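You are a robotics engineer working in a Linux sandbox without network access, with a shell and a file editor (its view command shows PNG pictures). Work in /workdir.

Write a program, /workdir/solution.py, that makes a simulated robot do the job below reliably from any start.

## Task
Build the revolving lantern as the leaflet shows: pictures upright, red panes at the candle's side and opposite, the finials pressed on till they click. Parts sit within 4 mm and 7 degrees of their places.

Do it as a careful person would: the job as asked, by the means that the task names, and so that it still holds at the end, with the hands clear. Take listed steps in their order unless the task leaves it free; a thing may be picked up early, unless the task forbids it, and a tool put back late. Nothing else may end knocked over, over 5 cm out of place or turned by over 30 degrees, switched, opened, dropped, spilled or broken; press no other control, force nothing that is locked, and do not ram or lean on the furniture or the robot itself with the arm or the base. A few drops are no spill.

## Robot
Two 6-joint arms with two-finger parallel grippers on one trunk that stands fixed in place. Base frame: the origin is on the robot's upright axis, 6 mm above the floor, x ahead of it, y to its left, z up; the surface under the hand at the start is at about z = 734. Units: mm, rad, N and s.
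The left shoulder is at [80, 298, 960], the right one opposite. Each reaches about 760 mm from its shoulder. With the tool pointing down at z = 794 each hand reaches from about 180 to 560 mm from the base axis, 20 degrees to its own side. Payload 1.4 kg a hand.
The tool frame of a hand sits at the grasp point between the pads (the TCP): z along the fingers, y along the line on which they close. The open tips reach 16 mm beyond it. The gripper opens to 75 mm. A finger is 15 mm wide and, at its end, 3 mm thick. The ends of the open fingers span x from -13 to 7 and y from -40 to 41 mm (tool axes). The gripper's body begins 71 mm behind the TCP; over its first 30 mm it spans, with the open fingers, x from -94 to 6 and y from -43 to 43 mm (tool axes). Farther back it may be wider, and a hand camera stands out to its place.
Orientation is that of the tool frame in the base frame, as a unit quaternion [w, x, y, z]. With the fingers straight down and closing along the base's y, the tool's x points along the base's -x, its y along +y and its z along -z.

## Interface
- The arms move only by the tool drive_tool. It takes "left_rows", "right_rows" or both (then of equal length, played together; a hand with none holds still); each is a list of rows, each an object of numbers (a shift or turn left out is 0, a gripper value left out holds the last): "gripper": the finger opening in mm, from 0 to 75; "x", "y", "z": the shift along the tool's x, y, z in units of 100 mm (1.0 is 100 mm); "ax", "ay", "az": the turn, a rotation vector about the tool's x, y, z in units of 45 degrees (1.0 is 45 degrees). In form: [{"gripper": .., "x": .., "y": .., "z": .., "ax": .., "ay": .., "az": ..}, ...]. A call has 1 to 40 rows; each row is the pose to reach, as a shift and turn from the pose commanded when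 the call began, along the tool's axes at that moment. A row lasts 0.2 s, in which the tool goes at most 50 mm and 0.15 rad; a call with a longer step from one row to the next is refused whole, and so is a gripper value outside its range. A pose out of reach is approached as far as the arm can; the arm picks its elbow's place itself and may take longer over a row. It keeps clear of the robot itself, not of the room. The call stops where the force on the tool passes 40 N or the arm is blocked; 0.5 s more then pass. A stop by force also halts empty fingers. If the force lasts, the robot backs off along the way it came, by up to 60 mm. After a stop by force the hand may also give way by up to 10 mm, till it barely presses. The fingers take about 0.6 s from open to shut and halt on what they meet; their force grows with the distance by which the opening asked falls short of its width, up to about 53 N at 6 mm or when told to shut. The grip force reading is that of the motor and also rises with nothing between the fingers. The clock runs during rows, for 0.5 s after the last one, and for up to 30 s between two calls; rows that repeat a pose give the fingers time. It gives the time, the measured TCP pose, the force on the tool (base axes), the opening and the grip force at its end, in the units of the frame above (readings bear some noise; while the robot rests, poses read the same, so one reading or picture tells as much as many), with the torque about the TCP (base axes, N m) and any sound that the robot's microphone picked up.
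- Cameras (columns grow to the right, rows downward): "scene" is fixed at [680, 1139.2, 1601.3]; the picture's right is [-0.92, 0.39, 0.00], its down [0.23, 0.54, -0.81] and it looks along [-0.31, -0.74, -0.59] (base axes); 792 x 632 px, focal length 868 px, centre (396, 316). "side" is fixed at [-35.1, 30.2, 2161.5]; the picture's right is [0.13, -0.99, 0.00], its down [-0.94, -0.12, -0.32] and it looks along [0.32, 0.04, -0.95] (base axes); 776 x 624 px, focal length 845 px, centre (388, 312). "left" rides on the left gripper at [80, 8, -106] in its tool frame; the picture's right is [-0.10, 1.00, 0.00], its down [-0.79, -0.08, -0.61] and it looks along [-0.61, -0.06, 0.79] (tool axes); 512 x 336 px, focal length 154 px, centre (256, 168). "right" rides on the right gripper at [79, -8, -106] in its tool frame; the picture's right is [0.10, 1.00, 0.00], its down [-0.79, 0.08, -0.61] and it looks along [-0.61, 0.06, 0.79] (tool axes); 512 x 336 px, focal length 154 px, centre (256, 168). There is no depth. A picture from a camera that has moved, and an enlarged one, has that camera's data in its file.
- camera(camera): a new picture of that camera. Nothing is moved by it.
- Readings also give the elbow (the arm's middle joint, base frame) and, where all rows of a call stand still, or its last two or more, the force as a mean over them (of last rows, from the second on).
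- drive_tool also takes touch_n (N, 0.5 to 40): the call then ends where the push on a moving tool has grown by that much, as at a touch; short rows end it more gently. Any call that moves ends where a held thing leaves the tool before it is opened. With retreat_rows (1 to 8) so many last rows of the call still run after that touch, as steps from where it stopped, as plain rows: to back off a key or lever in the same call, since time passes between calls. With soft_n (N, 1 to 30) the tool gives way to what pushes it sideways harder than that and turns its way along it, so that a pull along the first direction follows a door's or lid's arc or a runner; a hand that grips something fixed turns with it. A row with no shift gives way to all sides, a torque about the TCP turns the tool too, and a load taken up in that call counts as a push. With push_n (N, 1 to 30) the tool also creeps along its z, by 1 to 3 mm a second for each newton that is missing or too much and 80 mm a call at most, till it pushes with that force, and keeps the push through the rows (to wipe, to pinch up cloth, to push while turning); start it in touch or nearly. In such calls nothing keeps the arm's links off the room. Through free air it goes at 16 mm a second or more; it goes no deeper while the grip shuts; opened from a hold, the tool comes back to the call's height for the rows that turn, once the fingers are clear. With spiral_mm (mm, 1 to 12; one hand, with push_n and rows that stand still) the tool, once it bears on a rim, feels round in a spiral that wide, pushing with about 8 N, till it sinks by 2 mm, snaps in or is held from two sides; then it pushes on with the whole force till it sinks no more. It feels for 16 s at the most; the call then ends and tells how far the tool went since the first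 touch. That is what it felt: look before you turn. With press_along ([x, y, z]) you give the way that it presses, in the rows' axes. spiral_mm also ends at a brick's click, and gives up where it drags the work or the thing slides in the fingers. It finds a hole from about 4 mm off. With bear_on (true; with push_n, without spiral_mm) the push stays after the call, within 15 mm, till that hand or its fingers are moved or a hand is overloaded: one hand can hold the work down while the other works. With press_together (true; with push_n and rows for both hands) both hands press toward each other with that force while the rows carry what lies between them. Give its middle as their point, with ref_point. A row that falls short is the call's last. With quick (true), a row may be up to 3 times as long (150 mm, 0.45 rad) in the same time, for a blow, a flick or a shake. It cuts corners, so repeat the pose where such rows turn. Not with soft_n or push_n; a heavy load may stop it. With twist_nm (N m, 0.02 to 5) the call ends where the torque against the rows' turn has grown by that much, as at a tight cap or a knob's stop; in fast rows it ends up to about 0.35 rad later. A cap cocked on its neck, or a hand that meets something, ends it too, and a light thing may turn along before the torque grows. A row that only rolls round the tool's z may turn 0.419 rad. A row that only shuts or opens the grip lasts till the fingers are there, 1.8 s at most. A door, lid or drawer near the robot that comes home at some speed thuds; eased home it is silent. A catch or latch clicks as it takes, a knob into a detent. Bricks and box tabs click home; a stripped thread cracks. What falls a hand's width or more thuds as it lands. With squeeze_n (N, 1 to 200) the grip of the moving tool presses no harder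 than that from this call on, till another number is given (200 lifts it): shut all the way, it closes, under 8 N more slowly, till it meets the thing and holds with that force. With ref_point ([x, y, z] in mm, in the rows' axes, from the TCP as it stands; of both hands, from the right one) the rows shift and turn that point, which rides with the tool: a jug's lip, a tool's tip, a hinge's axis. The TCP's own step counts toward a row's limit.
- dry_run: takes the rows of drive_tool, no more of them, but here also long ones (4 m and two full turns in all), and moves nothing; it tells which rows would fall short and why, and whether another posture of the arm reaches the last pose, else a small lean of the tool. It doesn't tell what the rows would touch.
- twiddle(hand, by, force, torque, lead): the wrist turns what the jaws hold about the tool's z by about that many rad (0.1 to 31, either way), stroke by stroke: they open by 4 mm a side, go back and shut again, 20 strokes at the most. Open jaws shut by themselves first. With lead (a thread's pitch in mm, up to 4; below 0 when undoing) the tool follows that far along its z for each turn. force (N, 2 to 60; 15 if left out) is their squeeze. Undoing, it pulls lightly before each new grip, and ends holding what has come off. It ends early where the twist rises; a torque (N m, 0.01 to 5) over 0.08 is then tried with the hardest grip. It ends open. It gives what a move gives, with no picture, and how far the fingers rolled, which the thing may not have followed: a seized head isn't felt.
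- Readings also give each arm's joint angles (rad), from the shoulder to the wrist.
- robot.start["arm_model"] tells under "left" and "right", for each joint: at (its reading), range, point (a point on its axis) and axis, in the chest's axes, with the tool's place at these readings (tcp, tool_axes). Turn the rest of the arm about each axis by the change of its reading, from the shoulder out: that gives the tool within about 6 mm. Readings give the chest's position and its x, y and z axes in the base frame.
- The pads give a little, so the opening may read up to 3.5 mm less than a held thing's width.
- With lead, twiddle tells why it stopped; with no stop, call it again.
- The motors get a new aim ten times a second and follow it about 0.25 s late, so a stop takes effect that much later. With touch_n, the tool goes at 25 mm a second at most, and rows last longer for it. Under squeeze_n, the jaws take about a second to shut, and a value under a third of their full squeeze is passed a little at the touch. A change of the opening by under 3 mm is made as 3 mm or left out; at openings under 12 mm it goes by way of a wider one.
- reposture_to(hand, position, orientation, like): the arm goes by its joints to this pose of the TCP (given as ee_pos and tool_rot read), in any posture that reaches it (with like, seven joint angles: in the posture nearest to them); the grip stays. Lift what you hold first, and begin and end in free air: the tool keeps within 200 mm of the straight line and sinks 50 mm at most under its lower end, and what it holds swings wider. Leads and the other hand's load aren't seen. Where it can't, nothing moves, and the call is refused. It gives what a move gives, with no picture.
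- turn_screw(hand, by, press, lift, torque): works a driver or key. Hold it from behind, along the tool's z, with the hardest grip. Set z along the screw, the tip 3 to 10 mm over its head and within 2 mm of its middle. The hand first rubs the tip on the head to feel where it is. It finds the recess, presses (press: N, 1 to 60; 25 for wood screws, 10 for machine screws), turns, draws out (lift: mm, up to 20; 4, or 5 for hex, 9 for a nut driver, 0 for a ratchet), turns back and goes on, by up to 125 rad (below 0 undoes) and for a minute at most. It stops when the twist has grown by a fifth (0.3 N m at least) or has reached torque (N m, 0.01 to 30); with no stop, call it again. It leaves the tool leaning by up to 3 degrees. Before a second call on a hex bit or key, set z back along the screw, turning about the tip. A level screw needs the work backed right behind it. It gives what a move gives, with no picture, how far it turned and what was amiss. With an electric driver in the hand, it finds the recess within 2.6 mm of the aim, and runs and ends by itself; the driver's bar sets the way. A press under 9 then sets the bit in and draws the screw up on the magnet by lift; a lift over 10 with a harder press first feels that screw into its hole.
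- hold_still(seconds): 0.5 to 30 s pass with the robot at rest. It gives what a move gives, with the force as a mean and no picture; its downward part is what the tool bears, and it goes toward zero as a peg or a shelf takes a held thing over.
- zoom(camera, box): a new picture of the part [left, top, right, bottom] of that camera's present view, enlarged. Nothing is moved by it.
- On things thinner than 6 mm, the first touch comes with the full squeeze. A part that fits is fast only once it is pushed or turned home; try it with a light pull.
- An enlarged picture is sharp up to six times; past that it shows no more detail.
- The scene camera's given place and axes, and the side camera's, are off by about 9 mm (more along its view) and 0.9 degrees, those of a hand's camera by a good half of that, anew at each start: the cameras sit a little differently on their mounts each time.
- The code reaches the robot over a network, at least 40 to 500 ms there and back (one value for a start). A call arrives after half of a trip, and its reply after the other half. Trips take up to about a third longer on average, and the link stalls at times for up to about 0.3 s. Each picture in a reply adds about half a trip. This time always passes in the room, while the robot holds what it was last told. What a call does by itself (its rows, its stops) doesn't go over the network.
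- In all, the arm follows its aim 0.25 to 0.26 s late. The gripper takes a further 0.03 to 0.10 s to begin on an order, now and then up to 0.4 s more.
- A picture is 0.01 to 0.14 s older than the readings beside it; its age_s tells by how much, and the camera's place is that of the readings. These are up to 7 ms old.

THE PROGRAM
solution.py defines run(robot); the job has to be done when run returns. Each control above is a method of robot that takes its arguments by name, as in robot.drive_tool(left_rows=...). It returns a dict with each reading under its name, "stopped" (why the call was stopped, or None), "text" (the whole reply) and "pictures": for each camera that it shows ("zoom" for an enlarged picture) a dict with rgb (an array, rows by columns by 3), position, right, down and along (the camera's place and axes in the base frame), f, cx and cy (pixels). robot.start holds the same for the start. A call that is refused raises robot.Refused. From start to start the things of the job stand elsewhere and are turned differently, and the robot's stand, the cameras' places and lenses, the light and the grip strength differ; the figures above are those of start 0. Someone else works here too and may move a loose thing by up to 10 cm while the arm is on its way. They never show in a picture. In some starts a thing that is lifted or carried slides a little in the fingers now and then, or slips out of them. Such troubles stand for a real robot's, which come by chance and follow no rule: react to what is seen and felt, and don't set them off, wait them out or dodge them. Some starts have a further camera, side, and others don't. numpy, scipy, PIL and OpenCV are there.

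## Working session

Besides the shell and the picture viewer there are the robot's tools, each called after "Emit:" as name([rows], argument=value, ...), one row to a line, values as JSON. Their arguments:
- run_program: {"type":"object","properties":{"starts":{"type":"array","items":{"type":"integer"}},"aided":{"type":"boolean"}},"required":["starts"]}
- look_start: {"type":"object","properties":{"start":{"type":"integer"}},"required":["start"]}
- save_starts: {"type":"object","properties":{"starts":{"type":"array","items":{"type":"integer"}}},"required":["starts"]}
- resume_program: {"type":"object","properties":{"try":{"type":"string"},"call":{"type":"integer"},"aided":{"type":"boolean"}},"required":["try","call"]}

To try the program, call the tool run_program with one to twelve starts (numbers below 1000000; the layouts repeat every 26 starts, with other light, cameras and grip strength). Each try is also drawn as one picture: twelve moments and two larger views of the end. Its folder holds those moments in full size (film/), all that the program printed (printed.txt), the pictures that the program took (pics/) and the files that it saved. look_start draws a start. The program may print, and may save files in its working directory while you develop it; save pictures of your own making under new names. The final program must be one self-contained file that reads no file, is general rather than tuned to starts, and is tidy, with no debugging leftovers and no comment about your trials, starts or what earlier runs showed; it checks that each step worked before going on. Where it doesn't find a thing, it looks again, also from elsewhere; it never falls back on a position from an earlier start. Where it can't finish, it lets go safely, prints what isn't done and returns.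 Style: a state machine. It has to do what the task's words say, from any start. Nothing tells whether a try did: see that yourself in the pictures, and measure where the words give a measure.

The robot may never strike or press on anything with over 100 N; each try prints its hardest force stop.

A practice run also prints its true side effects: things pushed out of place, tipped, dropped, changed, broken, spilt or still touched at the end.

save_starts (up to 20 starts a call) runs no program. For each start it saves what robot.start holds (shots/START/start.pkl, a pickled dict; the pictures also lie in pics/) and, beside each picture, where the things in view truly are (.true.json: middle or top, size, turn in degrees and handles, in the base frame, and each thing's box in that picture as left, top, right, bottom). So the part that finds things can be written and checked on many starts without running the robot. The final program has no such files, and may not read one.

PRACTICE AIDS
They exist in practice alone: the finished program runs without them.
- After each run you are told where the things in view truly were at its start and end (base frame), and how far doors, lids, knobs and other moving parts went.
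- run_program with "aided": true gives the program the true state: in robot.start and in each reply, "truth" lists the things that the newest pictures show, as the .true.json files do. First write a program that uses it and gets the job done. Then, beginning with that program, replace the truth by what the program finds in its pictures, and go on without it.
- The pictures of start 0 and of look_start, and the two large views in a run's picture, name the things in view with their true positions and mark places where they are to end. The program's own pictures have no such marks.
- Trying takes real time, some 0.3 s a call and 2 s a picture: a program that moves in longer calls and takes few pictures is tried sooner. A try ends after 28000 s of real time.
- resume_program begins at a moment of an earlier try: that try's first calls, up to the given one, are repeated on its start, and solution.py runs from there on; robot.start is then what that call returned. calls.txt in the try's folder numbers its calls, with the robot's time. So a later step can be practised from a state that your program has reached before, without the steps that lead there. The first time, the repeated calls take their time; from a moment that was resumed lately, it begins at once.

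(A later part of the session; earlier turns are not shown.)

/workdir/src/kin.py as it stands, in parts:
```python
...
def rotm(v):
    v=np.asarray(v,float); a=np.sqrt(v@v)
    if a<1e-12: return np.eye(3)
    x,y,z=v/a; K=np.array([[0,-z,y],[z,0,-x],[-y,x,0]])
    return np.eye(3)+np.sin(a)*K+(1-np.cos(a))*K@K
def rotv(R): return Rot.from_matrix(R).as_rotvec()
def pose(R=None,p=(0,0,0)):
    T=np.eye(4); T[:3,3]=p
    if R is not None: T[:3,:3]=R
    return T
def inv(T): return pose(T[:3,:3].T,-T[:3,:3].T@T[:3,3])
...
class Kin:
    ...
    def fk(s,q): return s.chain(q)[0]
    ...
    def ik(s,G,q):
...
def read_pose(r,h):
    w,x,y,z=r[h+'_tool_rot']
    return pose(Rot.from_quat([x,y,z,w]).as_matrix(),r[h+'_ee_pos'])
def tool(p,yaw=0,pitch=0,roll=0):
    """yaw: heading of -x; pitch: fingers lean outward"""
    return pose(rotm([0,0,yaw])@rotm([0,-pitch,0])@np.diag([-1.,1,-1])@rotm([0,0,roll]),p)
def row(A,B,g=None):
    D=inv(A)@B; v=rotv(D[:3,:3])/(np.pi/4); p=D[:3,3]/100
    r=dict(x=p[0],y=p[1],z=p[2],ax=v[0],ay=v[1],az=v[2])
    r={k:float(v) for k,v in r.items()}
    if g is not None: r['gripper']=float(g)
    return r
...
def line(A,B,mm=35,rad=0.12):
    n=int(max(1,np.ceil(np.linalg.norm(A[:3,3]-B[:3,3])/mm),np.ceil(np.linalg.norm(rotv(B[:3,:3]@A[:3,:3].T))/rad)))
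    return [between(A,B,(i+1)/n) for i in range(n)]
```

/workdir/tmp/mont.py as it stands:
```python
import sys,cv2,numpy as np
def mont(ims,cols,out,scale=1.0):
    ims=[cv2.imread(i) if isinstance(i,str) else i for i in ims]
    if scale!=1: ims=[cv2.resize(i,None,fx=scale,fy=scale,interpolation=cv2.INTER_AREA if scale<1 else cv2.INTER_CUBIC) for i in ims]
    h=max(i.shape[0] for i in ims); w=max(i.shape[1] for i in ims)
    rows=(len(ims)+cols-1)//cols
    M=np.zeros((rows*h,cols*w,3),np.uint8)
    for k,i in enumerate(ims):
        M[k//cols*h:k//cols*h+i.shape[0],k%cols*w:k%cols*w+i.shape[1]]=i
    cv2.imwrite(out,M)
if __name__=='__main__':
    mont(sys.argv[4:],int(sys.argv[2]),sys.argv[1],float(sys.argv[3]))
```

```bash
cd /workdir && cut -c1-220 runs/004_start0/printed.txt | sed 's/dq2 \[[^]]*\]//' | head -100
```

```text
still t 1.0 dp [0.2 0.  0.1] dq [-0.2  0.2 -0.8  0.8  0.2 -0.2]  F [0.5, -0.4, 0.0] None [] 0.6
time_s: 1.0
left_ee_pos: [291.4, 267.5, 999.6]
left_tool_rot: [0.0, 0.0, 1.0, 0.004]
left_ft_force: [0.5, -0.4, 0.0]
left_mean force: [0.18, -0.31, 0.06]
left_moment: [-0.01, 0.01, 0.0]
left_opening: 75.0
left_gripper_force: 0.0
left_joint angles: [0.122, 0.021, 0.0, 1.726, 1.395, 1.578, 0.122]
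left_elbow: [85.1, 296.9, 1224.0]
right_ee_pos: [308.0, -382.6, 955.6]
right_tool_rot: [-0.001, 0.003, 1.0, -0.005]
right_ft_force: [-0.4, 0.6, 0.4]
right_mean force: [-0.5, -0.29, -0.05]
right_moment: [0.03, 0.02, 0.02]
right_opening: 75.0
right_gripper_force: 0.0
right_joint angles: [-0.271, 0.124, 0.0, 1.791, 1.225, 1.581, -0.265]
right_elbow: [110.9, -314.0, 1221.9]
left joints allow a turn about the tool's z of: [2.269, -1.92]
chest position: [0.1, -0.0, 959.9]
chest axes: [[1.0, 0.0, 0.0], [0.0, 1.0, 0.0], [0.0, 0.0, 1.0]]
go t 3.3 dp [ 2.9 -2.6  4.8] dq [  2.9  -4.3 -12.8   9.   -5.9   6.6]  F [-1.1, 0.3, 0.9] None [] 1.3
time_s: 3.3
left_ee_pos: [452.9, 267.4, 854.8]
left_tool_rot: [0.251, -0.001, 0.968, -0.004]
left_ft_force: [-1.1, 0.3, 0.9]
left_moment: [0.0, 0.06, 0.04]
left_opening: 75.0
left_gripper_force: 0.0
left_joint angles: [0.089, 0.298, 0.0, 2.037, 0.3, 1.606, 0.082]
left_elbow: [157.0, 291.0, 1212.2]
right_ee_pos: [308.1, -382.6, 955.6]
right_tool_rot: [-0.001, 0.003, 1.0, -0.005]
right_ft_force: [-0.1, 0.5, 0.1]
right_moment: [-0.01, -0.04, 0.0]
right_opening: 75.0
right_gripper_force: 0.1
right_joint angles: [-0.271, 0.124, 0.0, 1.791, 1.225, 1.581, -0.265]
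right_elbow: [110.9, -314.0, 1221.9]
left joints allow a turn about the tool's z of: [2.094, -1.92]
chest position: [0.1, -0.0, 959.9]
chest axes: [[1.0, 0.0, 0.0], [0.0, 1.0, 0.0], [0.0, 0.0, 1.0]]
dict_keys(['stopped', 'text', 'time_s', 'left_ee_pos', 'left_tool_rot', 'left_ft_force', 'left_moment', 'left_opening', 'left_gripper_force', 'left_joint angles', 'left_elbow', 'right_ee_pos', 'right_tool_rot', 'right_ft
still t 5.2 dp [ 2.7 -2.6  4.6] dq [  2.9  -4.3 -12.8   9.   -5.9   6.6]  F [0.4, -0.1, 0.0] None [] 1.0
step0 1 t 6.4 dp [ 1.7 -2.6  4.6] dq [ 3.2 -7.6 -8.3  7.8 -5.7  6.8]  F [-0.8, -0.7, 0.3] None [] 0.9
step0 1 t 7.6 dp [ 0.1 -2.7  2.2] dq [ 3.4 -3.9 -3.7  6.6 -5.6  7. ]  F [-1.2, 0.2, 0.6] None [] 0.6
step0 1 t 8.7 dp [-1.1 -3.   1.3] dq [ 3.6 -5.2  0.9  5.4 -5.5  7.2]  F [-1.8, 0.6, 0.2] None [] 0.6
step0 1 t 9.9 dp [-2.1 -3.   1.3] dq [ 3.9 -8.6  5.4  4.1 -5.4  7.4]  F [-1.5, -0.4, -0.1] None [] 0.7
step0 2 t 11.1 dp [-1.  -3.1  1.4] dq [ 4.4 -6.2  2.6  3.6 -5.2  7.8]  F [-1.1, -0.3, -0.3] None [] 0.7
step0 2 t 12.3 dp [-0.7 -3.3  1.7] dq [ 4.8 -5.9  2.8  1.  -4.9  8.3]  F [-1.6, -1.3, -0.2] None [] 0.8
step0 -1 t 13.4 dp [ 0.3 -3.2  1.7] dq [ 4.6 -2.5 -1.8  2.3 -5.1  8.1]  F [-1.1, 0.1, 1.4] None [] 0.6
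step0 -1 t 14.6 dp [ 1.2 -3.3  1.8] dq [ 4.4 -1.2 -4.4  3.6 -5.2  7.8]  F [-0.1, -0.5, 0.1] None [] 0.7
step0 -1 t 15.7 dp [ 1.8 -3.2  1.5] dq [ 4.1  2.1 -9.   2.9 -5.3  7.6]  F [1.3, -0.1, 1.2] None [] 0.6
step0 -1 t 16.8 dp [ 0.8 -2.9 -0.2] dq [ 3.9  5.4 -6.6  4.1 -5.4  7.4]  F [0.7, 0.0, 0.3] None [] 0.7
step0 -2 t 18.0 dp [ 0.6 -2.7 -1.9] dq [  3.4  12.1 -10.7   6.6  -5.6   7. ]  F [1.5, -1.1, 0.0] None [] 0.8
step0 -2 t 19.1 dp [-0.2 -2.5 -3.4] dq [ 2.9 15.7 -9.8  7.  -5.9  6.6]  F [0.9, -0.6, -0.3] None [] 0.7
step0 -2 t 20.3 dp [-0.4 -2.2 -2.6] dq [ 2.4 13.4 -9.9  9.4 -6.1  6.1]  F [2.0, -0.6, 0.1] None [] 0.7
step0 -2 t 21.4 dp [-1.  -2.3 -3.4] dq [ 1.9 13.1 -6.9  6.7 -6.3  5.7]  F [1.0, -0.2, -0.1] None [] 0.7
step0 -2 t 22.6 dp [-1.  -2.6 -3.1] dq [ 3.4 10.7 -6.8  9.  -6.6  5.3]  F [2.3, -0.3, 0.5] None [] 0.7
step0 -2 t 23.7 dp [-1.7 -1.8 -3.2] dq [ 0.9 12.4 -5.8  8.2 -6.8  4.8]  F [1.5, 0.3, -0.5] None [] 0.9
step0 8 t 24.9 dp [-1.6 -2.   2.3] dq [  2.9 -11.3   4.2   2.   -5.9   4.6]  F [-2.5, -0.4, 0.1] None [] 0.7
step1 1 t 26.1 dp [-1.8 -2.6  1.6] dq [ 2.8 -9.   5.8  2.2 -4.5  6.1]  F [-1.0, -0.4, 0.2] None [] 0.6
step1 1 t 27.2 dp [-1.4 -2.4  1.7] dq [ 3.6 -8.7  5.4  2.4 -3.1  6.6]  F [-0.7, 0.1, 0.2] None [] 0.6
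step1 1 t 28.3 dp [-1.4 -2.5  1.6] dq [ 4.5 -8.4  5.   2.7 -3.8  7.1]  F [-1.6, -1.0, -0.2] None [] 0.7
step1 1 t 29.5 dp [-1.5 -2.1  1.3] dq [ 4.3 -8.1  2.6  2.9 -2.4  7.6]  F [-1.7, 0.1, -0.1] None [] 0.9
step1 2 t 30.7 dp [-1.4 -2.   1.5] dq [ 4.  -7.6  3.9  3.2  0.3  7.6]  F [-0.3, -0.2, -0.1] None [] 0.6
step1 2 t 31.9 dp [-1.1 -1.2  1.4] dq [ 2.7 -7.2  1.2  3.6  3.   7.6]  F [-0.9, 0.1, -0.1] None [] 0.6
step1 -1 t 33.0 dp [-1.1 -0.2  1.5] dq [-0.1 -7.4  3.5  3.4  1.7  5.1]  F [-0.8, -1.1, -0.3] None [] 0.6
step1 -1 t 34.2 dp [-1.2  0.3  1.4] dq [-1.  -7.6  1.9  3.2  0.3  2.6]  F [-0.9, 0.0, 1.1] None [] 0.6
step1 -1 t 35.4 dp [-1.5  0.1  1.4] dq [ 0.2 -7.9  4.2  3.1  1.   2.1]  F [-1.6, 0.4, 0.7] None [] 0.9
step1 -1 t 36.5 dp [-1.5  1.3  1.4] dq [-2.7 -8.1  4.6  2.9 -2.4 -2.4]  F [-0.6, 0.3, 0.5] None [] 0.6
step1 -2 t 37.6 dp [-1.2  2.3  1.2] dq [-7.4 -8.7  5.4  2.4 -3.1 -5.4]  F [-1.3, 0.4, 0.8] None [] 0.7
step1 -2 t 38.8 dp [-1.5  1.9  1.3] dq [-6.1 -9.3  6.2  2.  -5.9 -7.4]  F [-0.6, 0.9, -0.2] None [] 0.6
step1 -2 t 40.0 dp [-1.7  1.6  1.3] dq [-5.8 -9.9  7.1  1.5 -8.6 -7.4]  F [-1.2, -0.2, -0.3] None [] 0.6
step1 -2 t 41.3 dp [-2.   1.2  1.3] dq [ -4.5 -10.5   6.    1.   -8.3  -6.4]  F [-3.0, 1.6, 0.0] None [] 0.9
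step1 -2 t 42.4 dp [-2.   1.2  1.4] dq [ -5.1 -11.2   9.    0.5  -7.   -6.4]  F [-0.8, 1.3, 0.4] None [] 0.6
step1 -2 t 43.6 dp [-2.1  1.5  1.6] dq [ -5.8 -12.   10.1  -0.1  -8.7  -6.4]  F [-1.5, 0.7, 0.1] None [] 0.6
step1 8 t 44.7 dp [-1.8 -1.4  1.4] dq [ 2.9 -9.3  4.2  2.   1.1  4.6]  F [-1.8, -0.8, 0.8] None [] 0.6
step2 1 t 45.9 dp [-1.6 -0.9  0.7] dq [ 2.9 -7.3  6.1  0.1  2.1  4.6]  F [-1.5, 0.2, 0.3] None [] 0.6
step2 1 t 47.0 dp [-1.7 -1.3 -0.1] dq [ 2.9 -5.3  7.  -1.8  2.1  6.6]  F [-2.3, 0.3, -0.9] None [] 0.9
step2 1 t 48.1 dp [-1.6 -1.1 -1. ] dq [ 2.9 -3.3  8.9 -4.7  2.1  4.6]  F [-1.2, -1.0, -0.4] None [] 0.7
step2 1 t 49.3 dp [-1.4 -1.1 -1.2] dq [ 2.9 -1.3  6.9 -4.6  2.1  4.6]  F [-1.2, 0.6, -0.3] None [] 0.7
step2 2 t 50.5 dp [-1.7 -0.9 -2.3] dq [ 2.9  2.5  5.8 -3.4  2.1  4.6]  F [-0.5, -0.8, -0.5] None [] 0.6
step2 2 t 51.6 dp [-3.7 -1.1 -4.8] dq [ 2.9  6.4  9.8 -3.2  2.1  4.6]  F [-0.7, 0.7, -1.0] None [] 0.7
step2 -1 t 52.8 dp [-3.7 -1.  -3.8] dq [2.9 4.5 7.8 0.7 2.1 4.6]  F [-0.7, -1.0, -1.0] None [] 0.9
step2 -1 t 53.9 dp [-3.7 -1.  -2.9] dq [2.9 2.5 5.8 4.6 2.1 4.6]  F [-0.9, 0.4, -0.4] None [] 0.6
step2 -1 t 55.1 dp [-3.7 -1.  -1.9] dq [2.9 0.6 3.8 8.5 2.1 4.6]  F [-0.6, -1.4, 0.2] None [] 0.6
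step2 -1 t 56.2 dp [-3.3 -0.3 -1.3] dq [ 0.9 -1.3  1.9 11.4  2.1  4.6]  F [-0.6, -0.2, 0.3] None [] 0.7
step2 -2 t 57.4 dp [-0.5 -0.7  2. ] dq [ 0.9 -5.3 -2.   6.2  2.1  4.6]  F [-0.1, -0.7, 0.5] None [] 0.6
step2 -2 t 58.6 dp [ 0.7 -0.6  4. ] dq [ 0.9 -9.3 -3.8  7.   2.1  4.6]  F [0.4, -0.3, 1.6] None [] 0.9
step2 -2 t 59.8 dp [ 1.3 -1.1  4.7] dq [ 2.9 -8.3 -6.6  7.8  2.1  4.6]  F [0.0, -0.5, 1.1] None [] 0.6
step2 -2 t 61.0 dp [ 1.6 -1.1  5.2] dq [  2.9 -10.4  -6.2   8.6   2.1   4.6]  F [-0.4, -1.4, 1.1] None [] 0.6
step2 -2 t 62.1 dp [ 1.4 -1.1  5.1] dq [ 2.9 -9.6 -7.9 10.4  2.1  4.6]  F [-0.4, -0.4, 1.1] None [] 0.6
step2 -2 t 63.3 dp [ 1.6 -1.2  4.9] dq [ 2.9 -7.8 -8.4  9.1  2.1  4.6]  F [-0.3, -0.8, 1.9] None [] 0.7
step2 8 t 64.4 dp [-3.2 -0.7 -4.4] dq [ 2.9  6.7  6.2 -1.   2.1  4.6]  F [-0.7, 0.2, -1.3] None [] 0.9
away+back t 65.8 dp [-1.9  0.8 -2.2] dq [-4.1  6.7 -2.8  9.  -4.9 -2.4]  F [2.4, 0.6, 0.2] None [] 0.7
dither0.01 t 70.2 dp [-2.6 -0.  -3.5] dq [-0.1  4.7  4.2  0.  -0.9  1.6]  F [-0.1, 0.1, -0.4] None [] 2.3
away+back t 71.5 dp [-0.8 -0.1 -3. ] dq [ -0.1   2.7   9.2 -13.    1.1   3.6]  F [-0.9, 0.1, -0.8] None [] 0.9
```

```bash
cd /workdir
cat > tmp/e2.py <<'E'
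import pickle,time
def run(robot):
    rng=np.random.default_rng(1)
    base=[t for t in robot.start['truth'] if t['name']=='lantern base'][0]
    bc=np.array(base['centre']); log=[]
    for h in ('left','right'):
        K=Kin(robot.start,h); cmd=K.fk(K.at); qc=K.at.copy(); home=qc.copy()
        p=robot.start['pictures'][h]
        X=inv(read_pose(robot.start,h))@pose(np.array([p['right'],p['down'],p['along']]).T,p['position'])
        def goq(q,g=None):
            nonlocal cmd,qc
            n=1
            while True:
                path=[K.fk(qc+(q-qc)*(i+1)/n) for i in range(n)]
                if all(len(line(a,b,45,0.14))==1 for a,b in zip([cmd]+path,path)): break
                n+=1
            r=robot.drive_tool(**{h+'_rows':[row(cmd,B,g) for B in path]})
            if r['stopped']: print('STOP',r['text'])
            cmd=path[-1]; qc=q.copy(); return r
        sh=K.pt[0]; k=0
        while k<30:
            P=bc+[rng.uniform(-70,50),rng.uniform(-50,70),rng.uniform(130,230)]
            az=np.arctan2(P[1]-sh[1],P[0]-sh[0])
            G=tool(P,az+rng.uniform(-.9,.9),rng.uniform(0,1.1),rng.uniform(-1.2,1.2)*(k%2))
            q,e=K.ik(G,qc)
            if e>0.1 or q[2]>2.8: continue
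            C=inv(G@X); c=np.array([C[:3,:3]@(bc+[a,b,10])+C[:3,3] for a in(-105,105) for b in (-105,105)])
            if c[:,2].min()<50: continue
            uv=c[:,:2]/c[:,2:]*p['f']+[256,168]
            if uv.min()<-10 or uv[:,1].max()>225 or uv[:,0].max()>511: continue
            if min(K.fk(qc+(q-qc)*t)[2,3] for t in np.linspace(0,1,9))<bc[2]+110: continue
            r=goq(q); k+=1
            box=[max(0,uv[:,0].min()-10),max(0,uv[:,1].min()-10),min(511,uv[:,0].max()+10),min(335,uv[:,1].max()+10)]
            z=robot.zoom(camera=h,box=[int(b) for b in box])
            log.append(dict(h=h,qc=q,r=r,z=z))
        goq(home)
        for g in (75,40,18,0):
            r=goq(home,g)
            log.append(dict(h=h,g=g,r=r,z=robot.zoom(camera=h,box=[192,120,320,204]),full=robot.camera(camera=h)))
        q=home.copy(); q[0]=-1.2; goq(q)
    print(z['text'],z.keys())
    pickle.dump((robot.start,log),open('log.pkl','wb'))
E
cat src/kin.py tmp/e2.py > solution.py
```

```text
(no output)
```

Emit:
run_program(starts=[20,5,14], aided=true)

```text
start 20: the program ran to its end; ended at 200 s after 148 calls; force stops 0; side effects: none; picture: runs/005_start20/film.png
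truly, at the start (base frame, mm): lantern base middle [421.0, 71.0, 752.0], turned 85.0 degrees; lantern post middle [494.0, -150.0, 831.0], turned -94.0 degrees; lantern post middle [490.0, -205.0, 831.0], turned -94.0 degrees; lantern post middle [487.0, -260.0, 831.0], turned -94.0 degrees; lantern post middle [483.0, -315.0, 831.0], turned -94.0 degrees; lantern pane middle [585.0, 418.0, 811.0], turned -100.0 degrees; lantern pane middle [620.0, 412.0, 811.0], turned -100.0 degrees; lantern pane middle [659.0, 405.0, 811.0], turned -100.0 degrees; lantern pane middle [695.0, 398.0, 811.0], turned -100.0 degrees; battery candle middle [393.0, -298.0, 765.0], turned 65.0 degrees; spindle middle [497.0, -95.0, 819.0], turned -94.0 degrees; vane wheel middle [283.0, 173.0, 775.0], turned 114.0 degrees; top frame middle [399.0, 338.0, 747.0], turned -10.0 degrees; finial middle [253.0, -4.0, 752.0], turned 83.0 degrees; finial middle [396.0, -54.0, 752.0], turned 131.0 degrees; finial middle [305.0, -105.0, 752.0], turned 81.0 degrees
truly, at the end (base frame, mm): lantern base middle [421.0, 71.0, 752.0], turned 85.0 degrees; lantern post middle [494.0, -150.0, 831.0], turned -94.0 degrees; lantern post middle [490.0, -205.0, 831.0], turned -94.0 degrees; lantern post middle [487.0, -260.0, 831.0], turned -94.0 degrees; lantern post middle [483.0, -315.0, 831.0], turned -94.0 degrees; lantern pane middle [585.0, 418.0, 811.0], turned -100.0 degrees; lantern pane middle [620.0, 412.0, 811.0], turned -100.0 degrees; lantern pane middle [659.0, 405.0, 811.0], turned -100.0 degrees; lantern pane middle [695.0, 398.0, 811.0], turned -100.0 degrees; battery candle middle [393.0, -298.0, 765.0], turned 65.0 degrees; spindle middle [497.0, -95.0, 819.0], turned -94.0 degrees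; vane wheel middle [283.0, 173.0, 775.0], turned 114.0 degrees; top frame middle [399.0, 338.0, 747.0], turned -10.0 degrees; finial middle [253.0, -4.0, 752.0], turned 83.0 degrees; finial middle [396.0, -54.0, 752.0], turned 131.0 degrees; finial middle [305.0, -105.0, 752.0], turned 81.0 degrees
1.81 times; it has an f, cx and cy of its own dict_keys(['stopped', 'text', '1.81 times; it has an f, cx and cy of its own', 'truth', 'pictures'])

start 5: the program ran to its end; ended at 185 s after 148 calls; force stops 0; side effects: none; picture: runs/005_start5/film.png
truly, at the start (base frame, mm): lantern base middle [386.0, 50.0, 742.0], turned 154.0 degrees; lantern post middle [519.0, -170.0, 820.0], turned -115.0 degrees; lantern post middle [496.0, -220.0, 820.0], turned -115.0 degrees; lantern post middle [473.0, -270.0, 820.0], turned -115.0 degrees; lantern post middle [451.0, -320.0, 820.0], turned -115.0 degrees; lantern pane middle [605.0, 350.0, 801.0], turned -74.0 degrees; lantern pane middle [639.0, 360.0, 801.0], turned -74.0 degrees; lantern pane middle [678.0, 371.0, 801.0], turned -74.0 degrees; lantern pane middle [712.0, 381.0, 801.0], turned -74.0 degrees; battery candle middle [363.0, -151.0, 755.0], turned 23.0 degrees; spindle middle [542.0, -120.0, 808.0], turned -115.0 degrees; vane wheel middle [246.0, -318.0, 765.0], turned 171.0 degrees; top frame middle [444.0, 344.0, 737.0], turned 141.0 degrees; finial middle [419.0, -97.0, 741.0], turned 35.0 degrees; finial middle [270.0, -64.0, 741.0], turned -13.0 degrees; finial middle [318.0, -85.0, 741.0], turned -170.0 degrees
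truly, at the end (base frame, mm): lantern base middle [386.0, 50.0, 742.0], turned 154.0 degrees; lantern post middle [519.0, -170.0, 820.0], turned -115.0 degrees; lantern post middle [496.0, -220.0, 820.0], turned -115.0 degrees; lantern post middle [473.0, -270.0, 820.0], turned -115.0 degrees; lantern post middle [451.0, -320.0, 820.0], turned -115.0 degrees; lantern pane middle [605.0, 350.0, 801.0], turned -74.0 degrees; lantern pane middle [639.0, 360.0, 801.0], turned -74.0 degrees; lantern pane middle [678.0, 371.0, 801.0], turned -74.0 degrees; lantern pane middle [712.0, 381.0, 801.0], turned -74.0 degrees; battery candle middle [363.0, -151.0, 755.0], turned 23.0 degrees; spindle middle [542.0, -120.0, 808.0], turned -115.0 degrees; vane wheel middle [246.0, -318.0, 765.0], turned 171.0 degrees; top frame middle [444.0, 344.0, 737.0], turned 141.0 degrees; finial middle [419.0, -97.0, 741.0], turned 35.0 degrees; finial middle [270.0, -64.0, 741.0], turned -13.0 degrees; finial middle [318.0, -85.0, 741.0], turned -170.0 degrees
1.92 times; it has an f, cx and cy of its own dict_keys(['stopped', 'text', '1.92 times; it has an f, cx and cy of its own', 'truth', 'pictures'])

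start 14: the program ran to its end; ended at 185 s after 148 calls; force stops 0; side effects: none; picture: runs/005_start14/film.png
truly, at the start (base frame, mm): lantern base middle [457.0, 95.0, 760.0], turned -91.0 degrees; lantern post middle [552.0, -120.0, 838.0], turned -89.0 degrees; lantern post middle [553.0, -175.0, 838.0], turned -89.0 degrees; lantern post middle [554.0, -230.0, 838.0], turned -89.0 degrees; lantern post middle [555.0, -285.0, 838.0], turned -89.0 degrees; lantern pane middle [473.0, 310.0, 819.0], turned -79.0 degrees; lantern pane middle [508.0, 317.0, 819.0], turned -79.0 degrees; lantern pane middle [547.0, 325.0, 819.0], turned -79.0 degrees; lantern pane middle [582.0, 332.0, 819.0], turned -79.0 degrees; battery candle middle [327.0, -170.0, 773.0], turned -116.0 degrees; spindle middle [550.0, -65.0, 826.0], turned -89.0 degrees; vane wheel middle [340.0, -57.0, 783.0], turned 37.0 degrees; top frame middle [332.0, 291.0, 755.0], turned -90.0 degrees; finial middle [244.0, -80.0, 759.0], turned 6.0 degrees; finial middle [302.0, -227.0, 759.0], turned -96.0 degrees; finial middle [362.0, -245.0, 759.0], turned -22.0 degrees
truly, at the end (base frame, mm): lantern base middle [457.0, 95.0, 760.0], turned -91.0 degrees; lantern post middle [552.0, -120.0, 838.0], turned -89.0 degrees; lantern post middle [553.0, -175.0, 838.0], turned -89.0 degrees; lantern post middle [554.0, -230.0, 838.0], turned -89.0 degrees; lantern post middle [555.0, -285.0, 838.0], turned -89.0 degrees; lantern pane middle [473.0, 310.0, 819.0], turned -79.0 degrees; lantern pane middle [508.0, 317.0, 819.0], turned -79.0 degrees; lantern pane middle [547.0, 325.0, 819.0], turned -79.0 degrees; lantern pane middle [582.0, 332.0, 819.0], turned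 -79.0 degrees; battery candle middle [327.0, -170.0, 773.0], turned -116.0 degrees; spindle middle [550.0, -65.0, 826.0], turned -89.0 degrees; vane wheel middle [340.0, -57.0, 783.0], turned 37.0 degrees; top frame middle [332.0, 291.0, 755.0], turned -90.0 degrees; finial middle [244.0, -80.0, 759.0], turned 6.0 degrees; finial middle [302.0, -227.0, 759.0], turned -96.0 degrees; finial middle [362.0, -245.0, 759.0], turned -22.0 degrees
2.32 times; it has an f, cx and cy of its own dict_keys(['stopped', 'text', '2.32 times; it has an f, cx and cy of its own', 'truth', 'pictures'])
```

```bash
cd /workdir; ls runs/*/; df -h . | tail -1
```

```text
runs/003_start0/:
calls.txt
film
film.png
pics
printed.txt
solution.py

runs/004_start0/:
calls.txt
film
film.png
pics
printed.txt
solution.py

runs/005_start14/:
calls.txt
film
film.png
log.pkl
pics
printed.txt
solution.py

runs/005_start20/:
calls.txt
film
film.png
log.pkl
pics
printed.txt
solution.py

runs/005_start5/:
calls.txt
film
film.png
log.pkl
pics
printed.txt
solution.py
/dev/vda        252G  1.8G   80G   3% /
```

```bash
cd /workdir && cat > tmp/v1.py <<'E'
import pickle,sys,cv2,numpy as np
sys.path+=['tmp','src']
from mont import mont
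from kin import *
st,log=pickle.load(open('runs/005_start20/log.pkl','rb'))
base=[t for t in st['truth'] if t['name']=='lantern base'][0]
B=pose(rotm([0,0,np.radians(base['yaw'])]),base['centre'])
ims=[]
for l in [log[i] for i in (0,5,40,45)]:
    p=l['z']['pictures']['zoom']; im=p['rgb'][:,:,::-1].copy()
    C=inv(pose(np.array([p['right'],p['down'],p['along']]).T,p['position']))@B
    c=np.array([[-76,-76,10],[76,-76,10],[76,76,10],[-76,76,10]])@C[:3,:3].T+C[:3,3]
    uv=c[:,:2]/c[:,2:]*p['f']+[p['cx'],p['cy']]
    cv2.polylines(im,[uv.astype(np.int32)],True,(0,255,0)); ims.append(im); print(im.shape,p['f'],p['cx'],p['cy'])
for i in (31,32,33,67):
    p=log[i]['z']['pictures']['zoom'];ims.append(p['rgb'][:,:,::-1].copy()); print(p['rgb'].shape,p['f'],p['cx'],p['cy'],log[i]['r']['left_opening'])
ims.append(log[32]['full']['pictures']['left']['rgb'][:,:,::-1].copy())
mont(ims,3,'tmp/a.png')
E
python3 tmp/v1.py
```

```text
(336, 512, 3) 272.9 280.8 297.1
(336, 512, 3) 365.1 198.0 307.6
(336, 512, 3) 324.0 272.8 342.3
(336, 512, 3) 271.4 267.4 295.5
(336, 512, 3) 617.2 256.0 192.0 40.2
(336, 512, 3) 617.2 256.0 192.0 17.9
(336, 512, 3) 617.2 256.0 192.0 0.0
(336, 512, 3) 617.2 256.0 192.0 0.0
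```

View /workdir/tmp/a.png

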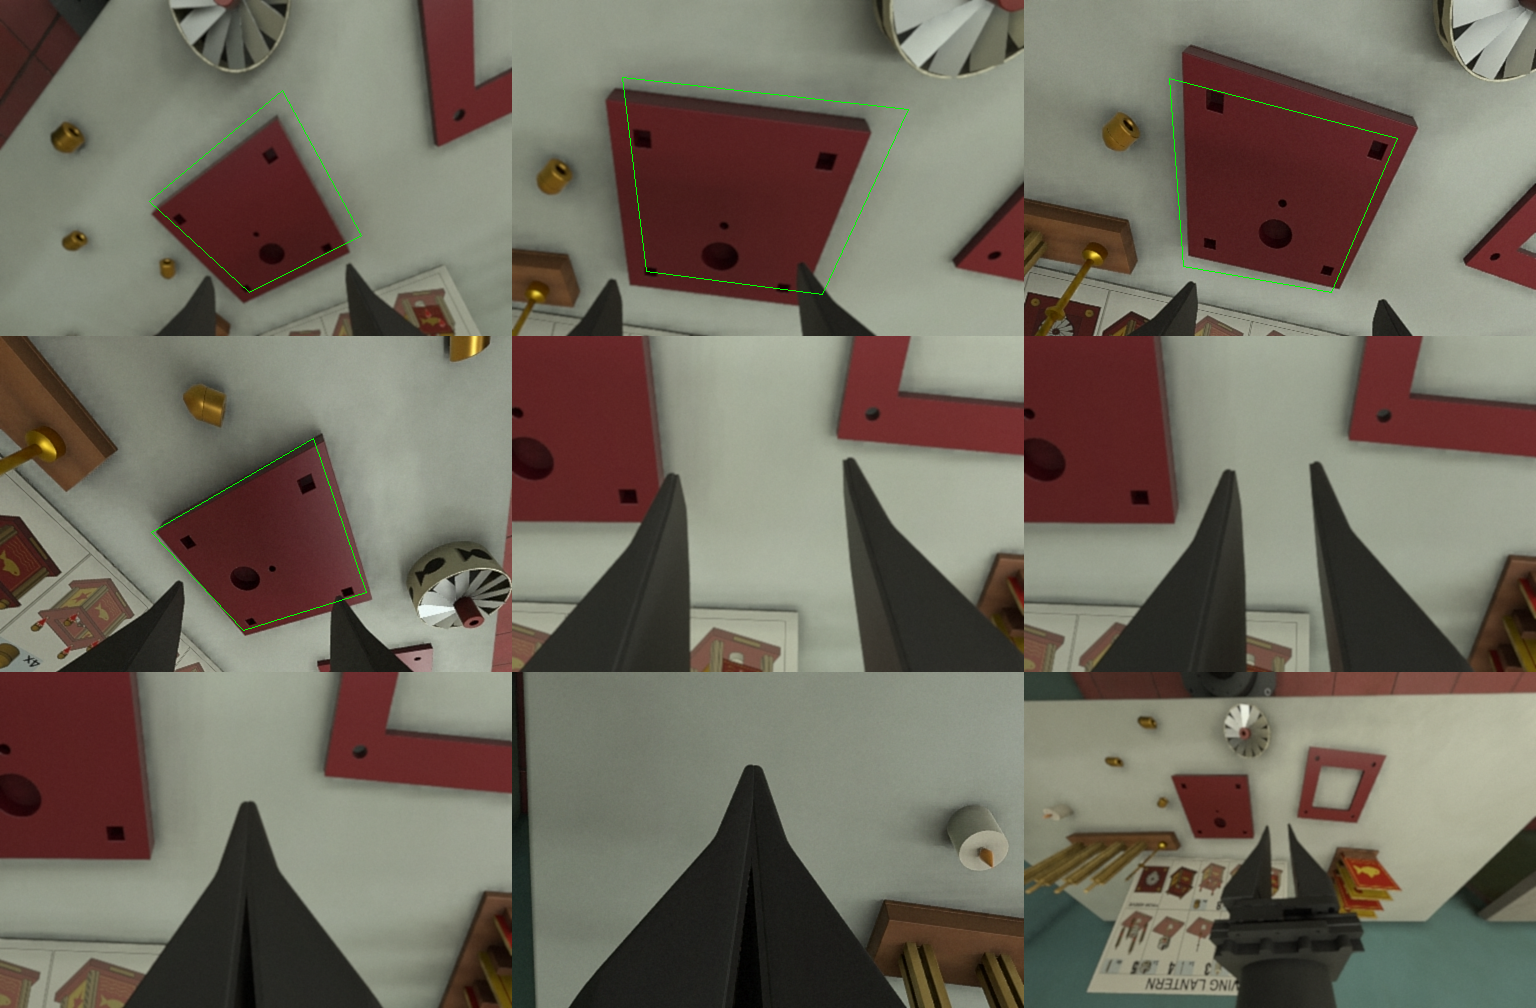

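```bash
cd /workdir && cat > src/vis0.py <<'E'
import cv2,numpy as np
from kin import *
def apply(T,P): return np.asarray(P,float)@T[:3,:3].T+T[:3,3]
def twist(x): return pose(rotm(x[3:6]),x[:3])
class Shape:
    def __init__(s,step=3.0):
        s.step=step; s.P=np.zeros((0,3)); s.D=np.zeros((0,3)); s.solids=[]; s.cones=[]
    def edge(s,a,b,least=3):
        a,b=np.array(a,float),np.array(b,float); L=np.linalg.norm(b-a); n=max(least,int(L/s.step))
        t=(np.arange(n)[:,None]+.7)/(n+.4)
        s.P=np.vstack([s.P,a+t*(b-a)]); s.D=np.vstack([s.D,np.tile((b-a)/L,(n,1))]); return s
    def rect(s,x,y,z,hx,hy):
        c=[(x-hx,y-hy,z),(x+hx,y-hy,z),(x+hx,y+hy,z),(x-hx,y+hy,z)]
        for i in range(4): s.edge(c[i-1],c[i])
        return s
    def ring(s,x,y,z,r):
        n=max(12,int(6.3*r/s.step)); a=np.arange(n)*2*np.pi/n; c,si=np.cos(a),np.sin(a)
        s.P=np.vstack([s.P,np.c_[x+r*c,y+r*si,0*a+z]]); s.D=np.vstack([s.D,np.c_[-si,c,0*a]]); return s
    def block(s,x,y,z0,z1,hx,hy):
        s.solids.append(np.c_[np.vstack([np.eye(3),-np.eye(3)]),[x+hx,y+hy,z1,hx-x,hy-y,-z0]]); return s
    def box(s,x,y,z0,z1,hx,hy):
        s.rect(x,y,z0,hx,hy).rect(x,y,z1,hx,hy)
        for a in(-hx,hx):
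            for b in(-hy,hy): s.edge((x+a,y+b,z0),(x+a,y+b,z1))
        return s.block(x,y,z0,z1,hx,hy)
    def lathe(s,prof):
        for z,r in prof:
            if r>0.6: s.ring(0,0,z,r)
        for (z0,r0),(z1,r1) in zip(prof,prof[1:]):
            if z1>z0:
                k=(r1-r0)/(z1-z0); a=np.arange(16)*np.pi/8
                pl=np.c_[np.cos(a),np.sin(a),0*a-k*.98,0*a+(r0-k*z0)*.98]/np.hypot(1,k)
                s.solids.append(np.vstack([pl,[0,0,1,z1],[0,0,-1,-z0]])); s.cones.append((z0,r0,z1,r1))
        return s
    def samples(s,eye):
        P,D=[s.P],[s.D]; rho=np.hypot(eye[0],eye[1]); phi=np.arctan2(eye[1],eye[0])
        for z0,r0,z1,r1 in s.cones:
            c=(r0+(r1-r0)/(z1-z0)*(eye[2]-z0))/max(rho,1e-6)
            if abs(c)<1:
                n=max(2,int((z1-z0)/s.step)); t=(np.arange(n)[:,None]+.5)/n
                for a in phi+np.array([-1,1])*np.arccos(c):
                    A=np.array([r0*np.cos(a),r0*np.sin(a),z0]);B=np.array([r1*np.cos(a),r1*np.sin(a),z1])
                    P.append(A+t*(B-A)); D.append(np.tile((B-A)/np.linalg.norm(B-A),(n,1)))
        return np.vstack(P),np.vstack(D)
    def hides(s,eye,P,grow=-0.15):
        out=np.zeros(len(P),bool); d=P-eye
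        for pl in s.solids:
            num=pl[:,3]+grow-pl[:,:3]@eye; den=d@pl[:,:3].T
            t=num/np.where(np.abs(den)<1e-9,1e-9,den)
            out|=np.maximum(np.where(den<0,t,0).max(1),0)<np.minimum(np.where(den>=0,t,1).min(1),1)
        return out
class View:
    def __init__(s,p):
        s.rgb=p['rgb']; s.f=p['f']; s.c=np.array([p['cx'],p['cy']])-.5
        R=Rot.from_matrix(np.array([p['right'],p['down'],p['along']]).T).as_matrix()
        s.told=pose(R,p['position']); s.im=cv2.GaussianBlur(s.rgb.astype(np.float32),(0,0),0.8)
        s.size=np.array(s.rgb.shape[1::-1])
    def px(s,P): return P[...,:2]/np.maximum(P[...,2:],1)*s.f+s.c
    def at(s,uv):
        return cv2.remap(s.im,uv[...,0].astype(np.float32),uv[...,1].astype(np.float32),cv2.INTER_LINEAR,borderMode=cv2.BORDER_REPLICATE)
    def outline(s,bodies):
        out=[]
        for sh,T in bodies:
            P,D=sh.samples(inv(T)[:3,3]); C=apply(T,P); uv=s.px(C)
            ok=(C[:,2]>15)&(uv>2).all(1)&(uv<s.size-3).all(1)
            for s2,T2 in bodies:
                I=inv(T2); ok[ok]&=~s2.hides(I[:3,3],apply(I,C[ok]))
            t=s.px(apply(T,P+.1*D))-uv; t/=np.linalg.norm(t,axis=1)[:,None]+1e-12
            out.append((P[ok],uv[ok],np.c_[-t[:,1],t[:,0]][ok]))
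        return out
    def peaks(s,uv,n,reach,K=4):
        o=np.arange(-reach-2,reach+3.); t=np.c_[n[:,1],-n[:,0]]
        g=uv[:,None]+o[None,:,None]*n[:,None]
        v=(s.at(g)+s.at(g+1.5*t[:,None])+s.at(g-1.5*t[:,None]))/3
        m=np.linalg.norm(v[:,2:]-v[:,:-2],axis=2)/2
        a,b,c=m[:,:-2],m[:,1:-1],m[:,2:]
        st=np.where((b>=a)&(b>c)&(b>1.5),b,0)
        off=o[2:-2]+np.clip(.5*(a-c)/np.minimum(a-2*b+c,-1e-6),-.5,.5)
        i=np.argsort(-st,axis=1)[:,:K]
        return np.take_along_axis(off,i,1),np.take_along_axis(st,i,1)
    def draw(s,bodies,k=1):
        im=cv2.resize(s.rgb[:,:,::-1],None,fx=k,fy=k,interpolation=cv2.INTER_CUBIC)
        for P,uv,n in s.outline(bodies):
            for p in (uv+.5)*k-.5: cv2.circle(im,tuple(np.round(p*16).astype(int).tolist()),10,(0,255,0),-1,cv2.LINE_AA,4)
        return im
def fit(views,scene,x,sig,reaches=(12,8,5,3,2)):
    """scene(x)->per view list of bodies"""
    x0=np.array(x,float); x=x0.copy(); Pi=np.diag(1/np.asarray(sig,float)**2)
    for reach in reaches:
        obs=[]
        for vi,(v,b) in enumerate(zip(views,scene(x))):
            for bi,(P,uv,n) in enumerate(v.outline(b)):
                if len(P): obs.append((vi,bi,P,uv,n)+v.peaks(uv,n,reach))
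        off=np.vstack([o[5] for o in obs]); st=np.vstack([o[6] for o in obs])
        def sh(x):
            S=scene(x)
            return np.concatenate([((views[vi].px(apply(S[vi][bi][1],P))-uv)*n).sum(1) for vi,bi,P,uv,n,_,_ in obs])
        Jm=np.array([sh(x+np.eye(len(x))[i]*1e-4) for i in range(len(x))]).T/1e-4
        d=np.zeros(len(x))
        for sg in (reach*.6,reach*.45,reach*.3):
            r=off-(Jm@d)[:,None]; w=st/(st+6)*np.exp(-.5*(r/sg)**2)
            k=w.argmax(1)[:,None]; w=np.take_along_axis(w,k,1)[:,0]; y=np.take_along_axis(off,k,1)[:,0]
            H=Jm.T@(Jm*w[:,None])/sg**2/4
            d=np.linalg.solve(H+Pi,Jm.T@(w*y)/sg**2/4+Pi@(x0-x))
        x=x+d
    r=y-Jm@d
    return x,np.mean(w>.15),np.sqrt((w*r*r).sum()/w.sum()),H
E
cat > tmp/c1.py <<'E'
import pickle,sys,cv2,numpy as np,time
sys.path+=['tmp','src']
from mont import mont
from vis0 import *
BASE=Shape(3).box(0,0,-20,0,76,76)
def redness(im):
    return np.clip((im[...,0]-im[...,1])/(im[...,0]+im[...,1]+10)*6,0,1)
res={}
for s in (20,5,14):
    st,log=pickle.load(open(f'runs/005_start{s}/log.pkl','rb'))
    base=[t for t in st['truth'] if t['name']=='lantern base'][0]
    B=pose(rotm([0,0,np.radians(base['yaw'])]),np.array(base['centre'])+[0,0,10])
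    ims=[];out=[];rect=[]
    for l in log:
        if 'g' in l: continue
        v=View(l['z']['pictures']['zoom']); T=inv(v.told)@B
        (P,uv,n),=v.outline([(BASE,T)]); best=(-1,)
        for a in np.radians([-6,-3,0,3,6]):
          for sc in (.92,1,1.08):
            R=np.array([[np.cos(a),-np.sin(a)],[np.sin(a),np.cos(a)]]); c=v.px(T[:3,3]); u=(uv-c)@R.T*sc+c; nn=n@R.T
            g=np.mgrid[-48:49:4,-48:49:4].reshape(2,-1).T
            S=np.abs(redness(v.at(u[None,::3]+g[:,None]+4*nn[::3]))-redness(v.at(u[None,::3]+g[:,None]-4*nn[::3]))).mean(1)
            if S.max()>best[0]: best=(S.max(),u+g[S.argmax()])
        K=np.array([[v.f,0,v.c[0]],[0,v.f,v.c[1]],[0,0,1]])
        _,rv,tv=cv2.solvePnP(P,best[1],K,None,rotv(T[:3,:3]).copy(),T[:3,3].copy(),True)
        T=pose(rotm(rv.ravel()),tv.ravel())
        x,fr,rms,H=fit([v],lambda x:[[(BASE,T@twist(x))]],np.zeros(6),[30]*3+[.2]*3)
        T=T@twist(x); D=B@inv(T)@inv(v.told)
        print(s,l['h'],round(fr,2),round(rms,2),((B@inv(T))[:3,3]-v.told[:3,3]).round(1),np.degrees(rotv(D[:3,:3])).round(2)) if len(out)%6==0 else 0
        out.append(dict(h=l['h'],T=T,H=H,fr=fr,rms=rms,told=v.told,r=l['r'],qc=l['qc']))
        ims.append(v.draw([(BASE,T)]))
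        g=np.mgrid[-80:80:.2,-80:80:.2]+.1; rect.append(v.at(v.px(apply(T,np.stack([g[1],-g[0],0*g[0]],-1)))))
    res[s]=(st,B,out)
    print(np.percentile([o['fr'] for o in out],[0,10,50]),np.percentile([o['rms'] for o in out],[50,90,100]))
    cv2.imwrite(f'tmp/rect{s}.png',np.median(rect,0)[:,:,::-1]*1.5)
pickle.dump(res,open('tmp/cal.pkl','wb'))
mont([f'tmp/rect{s}.png' for s in (20,5)],2,'tmp/a.png')
E
time python3 tmp/c1.py
```

```text
20 left 0.81 0.47 [ 30.7 -10.6  35.8] [5.64 9.3  1.55]
20 left 0.97 0.35 [ 4.7  4.9 15.4] [2.23 3.48 1.28]
20 left 0.92 0.49 [13.6  1.  15.8] [0.81 5.01 0.92]
20 left 0.96 0.1 [ 4.3 14.   8.6] [1.42 2.97 1.49]
20 left 0.73 0.42 [10.1 13.8 12.5] [1.66 4.48 1.02]
20 right 0.82 0.24 [-0.1  6.7 -1.4] [-2.4  -0.19  1.39]
20 right 1.0 0.16 [12.5  0.  -2.8] [-2.45  0.06  1.21]
20 right 0.98 0.16 [ 1.7  4.2 -1. ] [-2.2  0.   1.1]
20 right 0.95 0.25 [ 1.4  5.5 -1.3] [-2.57 -0.08  1.11]
20 right 0.98 0.16 [12.7 -0.4 -3.6] [-2.49  0.32  1.08]
[0.57633588 0.71796054 0.92748092] [0.25853307 0.46673127 0.51407952]
5 left 0.89 0.33 [10.7  2.   9. ] [ 1.26  1.52 -2.9 ]
5 left 0.96 0.15 [-6.5 -0.5  6.6] [ 1.2  -0.49 -2.69]
5 left 0.78 0.43 [ 21.5 -24.8  24.5] [ 5.07  3.59 -1.85]
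5 left 0.67 0.27 [11.5 -6.6 12.9] [ 2.8   2.58 -2.55]
5 left 0.82 0.38 [-6.1 -5.5 10. ] [ 2.74 -2.25 -2.28]
5 right 0.95 0.35 [-1.6  8.1  1.5] [-1.45 -1.03 -1.79]
5 right 1.0 0.14 [-4.4 12.3 -2.6] [-1.19 -1.82 -2.15]
5 right 1.0 0.13 [-11.9   2.7   2.9] [-1.54 -2.32 -2.36]
5 right 0.99 0.15 [-5.7 10.7 -1.9] [-1.54 -1.68 -1.8 ]
5 right 0.97 0.14 [-7.6  5.5  2. ] [-1.26 -1.38 -2.56]
[0.53144654 0.69580153 0.91414975] [0.31376826 0.43509714 0.53431281]
14 left 0.93 0.35 [-7.6 -3.7  4.2] [ 1.16 -2.44 -0.81]
14 left 1.0 0.2 [-9.8 -3.3  0.7] [ 0.48 -2.75 -0.87]
14 left 1.0 0.27 [-9.7 -3.7  0.6] [ 0.38 -2.68 -0.81]
14 left 0.98 0.22 [-3.8 -0.   5.5] [ 0.55 -2.48 -1.12]
14 left 1.0 0.19 [-8.5 -3.2 -0.4] [ 0.23 -2.67 -1.07]
14 right 0.99 0.13 [ 6.2 -5.6  5.5] [-2.8   3.47 -2.52]
14 right 0.84 0.21 [10.6 -4.7  7.6] [-3.11  3.17 -2.83]
14 right 0.92 0.21 [12.9 -7.6  4.5] [-2.78  2.73 -2.68]
14 right 0.98 0.19 [ 1.1 -6.5  4.2] [-2.78  3.66 -2.67]
14 right 0.98 0.15 [ 5.3 -5.4  4.9] [-2.92  3.64 -2.39]
[0.55343511 0.79693307 0.95036968] [0.20580921 0.34662819 0.45233464][ WARN:0@8.162] global loadsave.cpp:1063 imwrite_ Unsupported depth image for selected encoder is fallbacked to CV_8U.

real	0m23.040s
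user	0m19.711s
sys	0m2.379s
```

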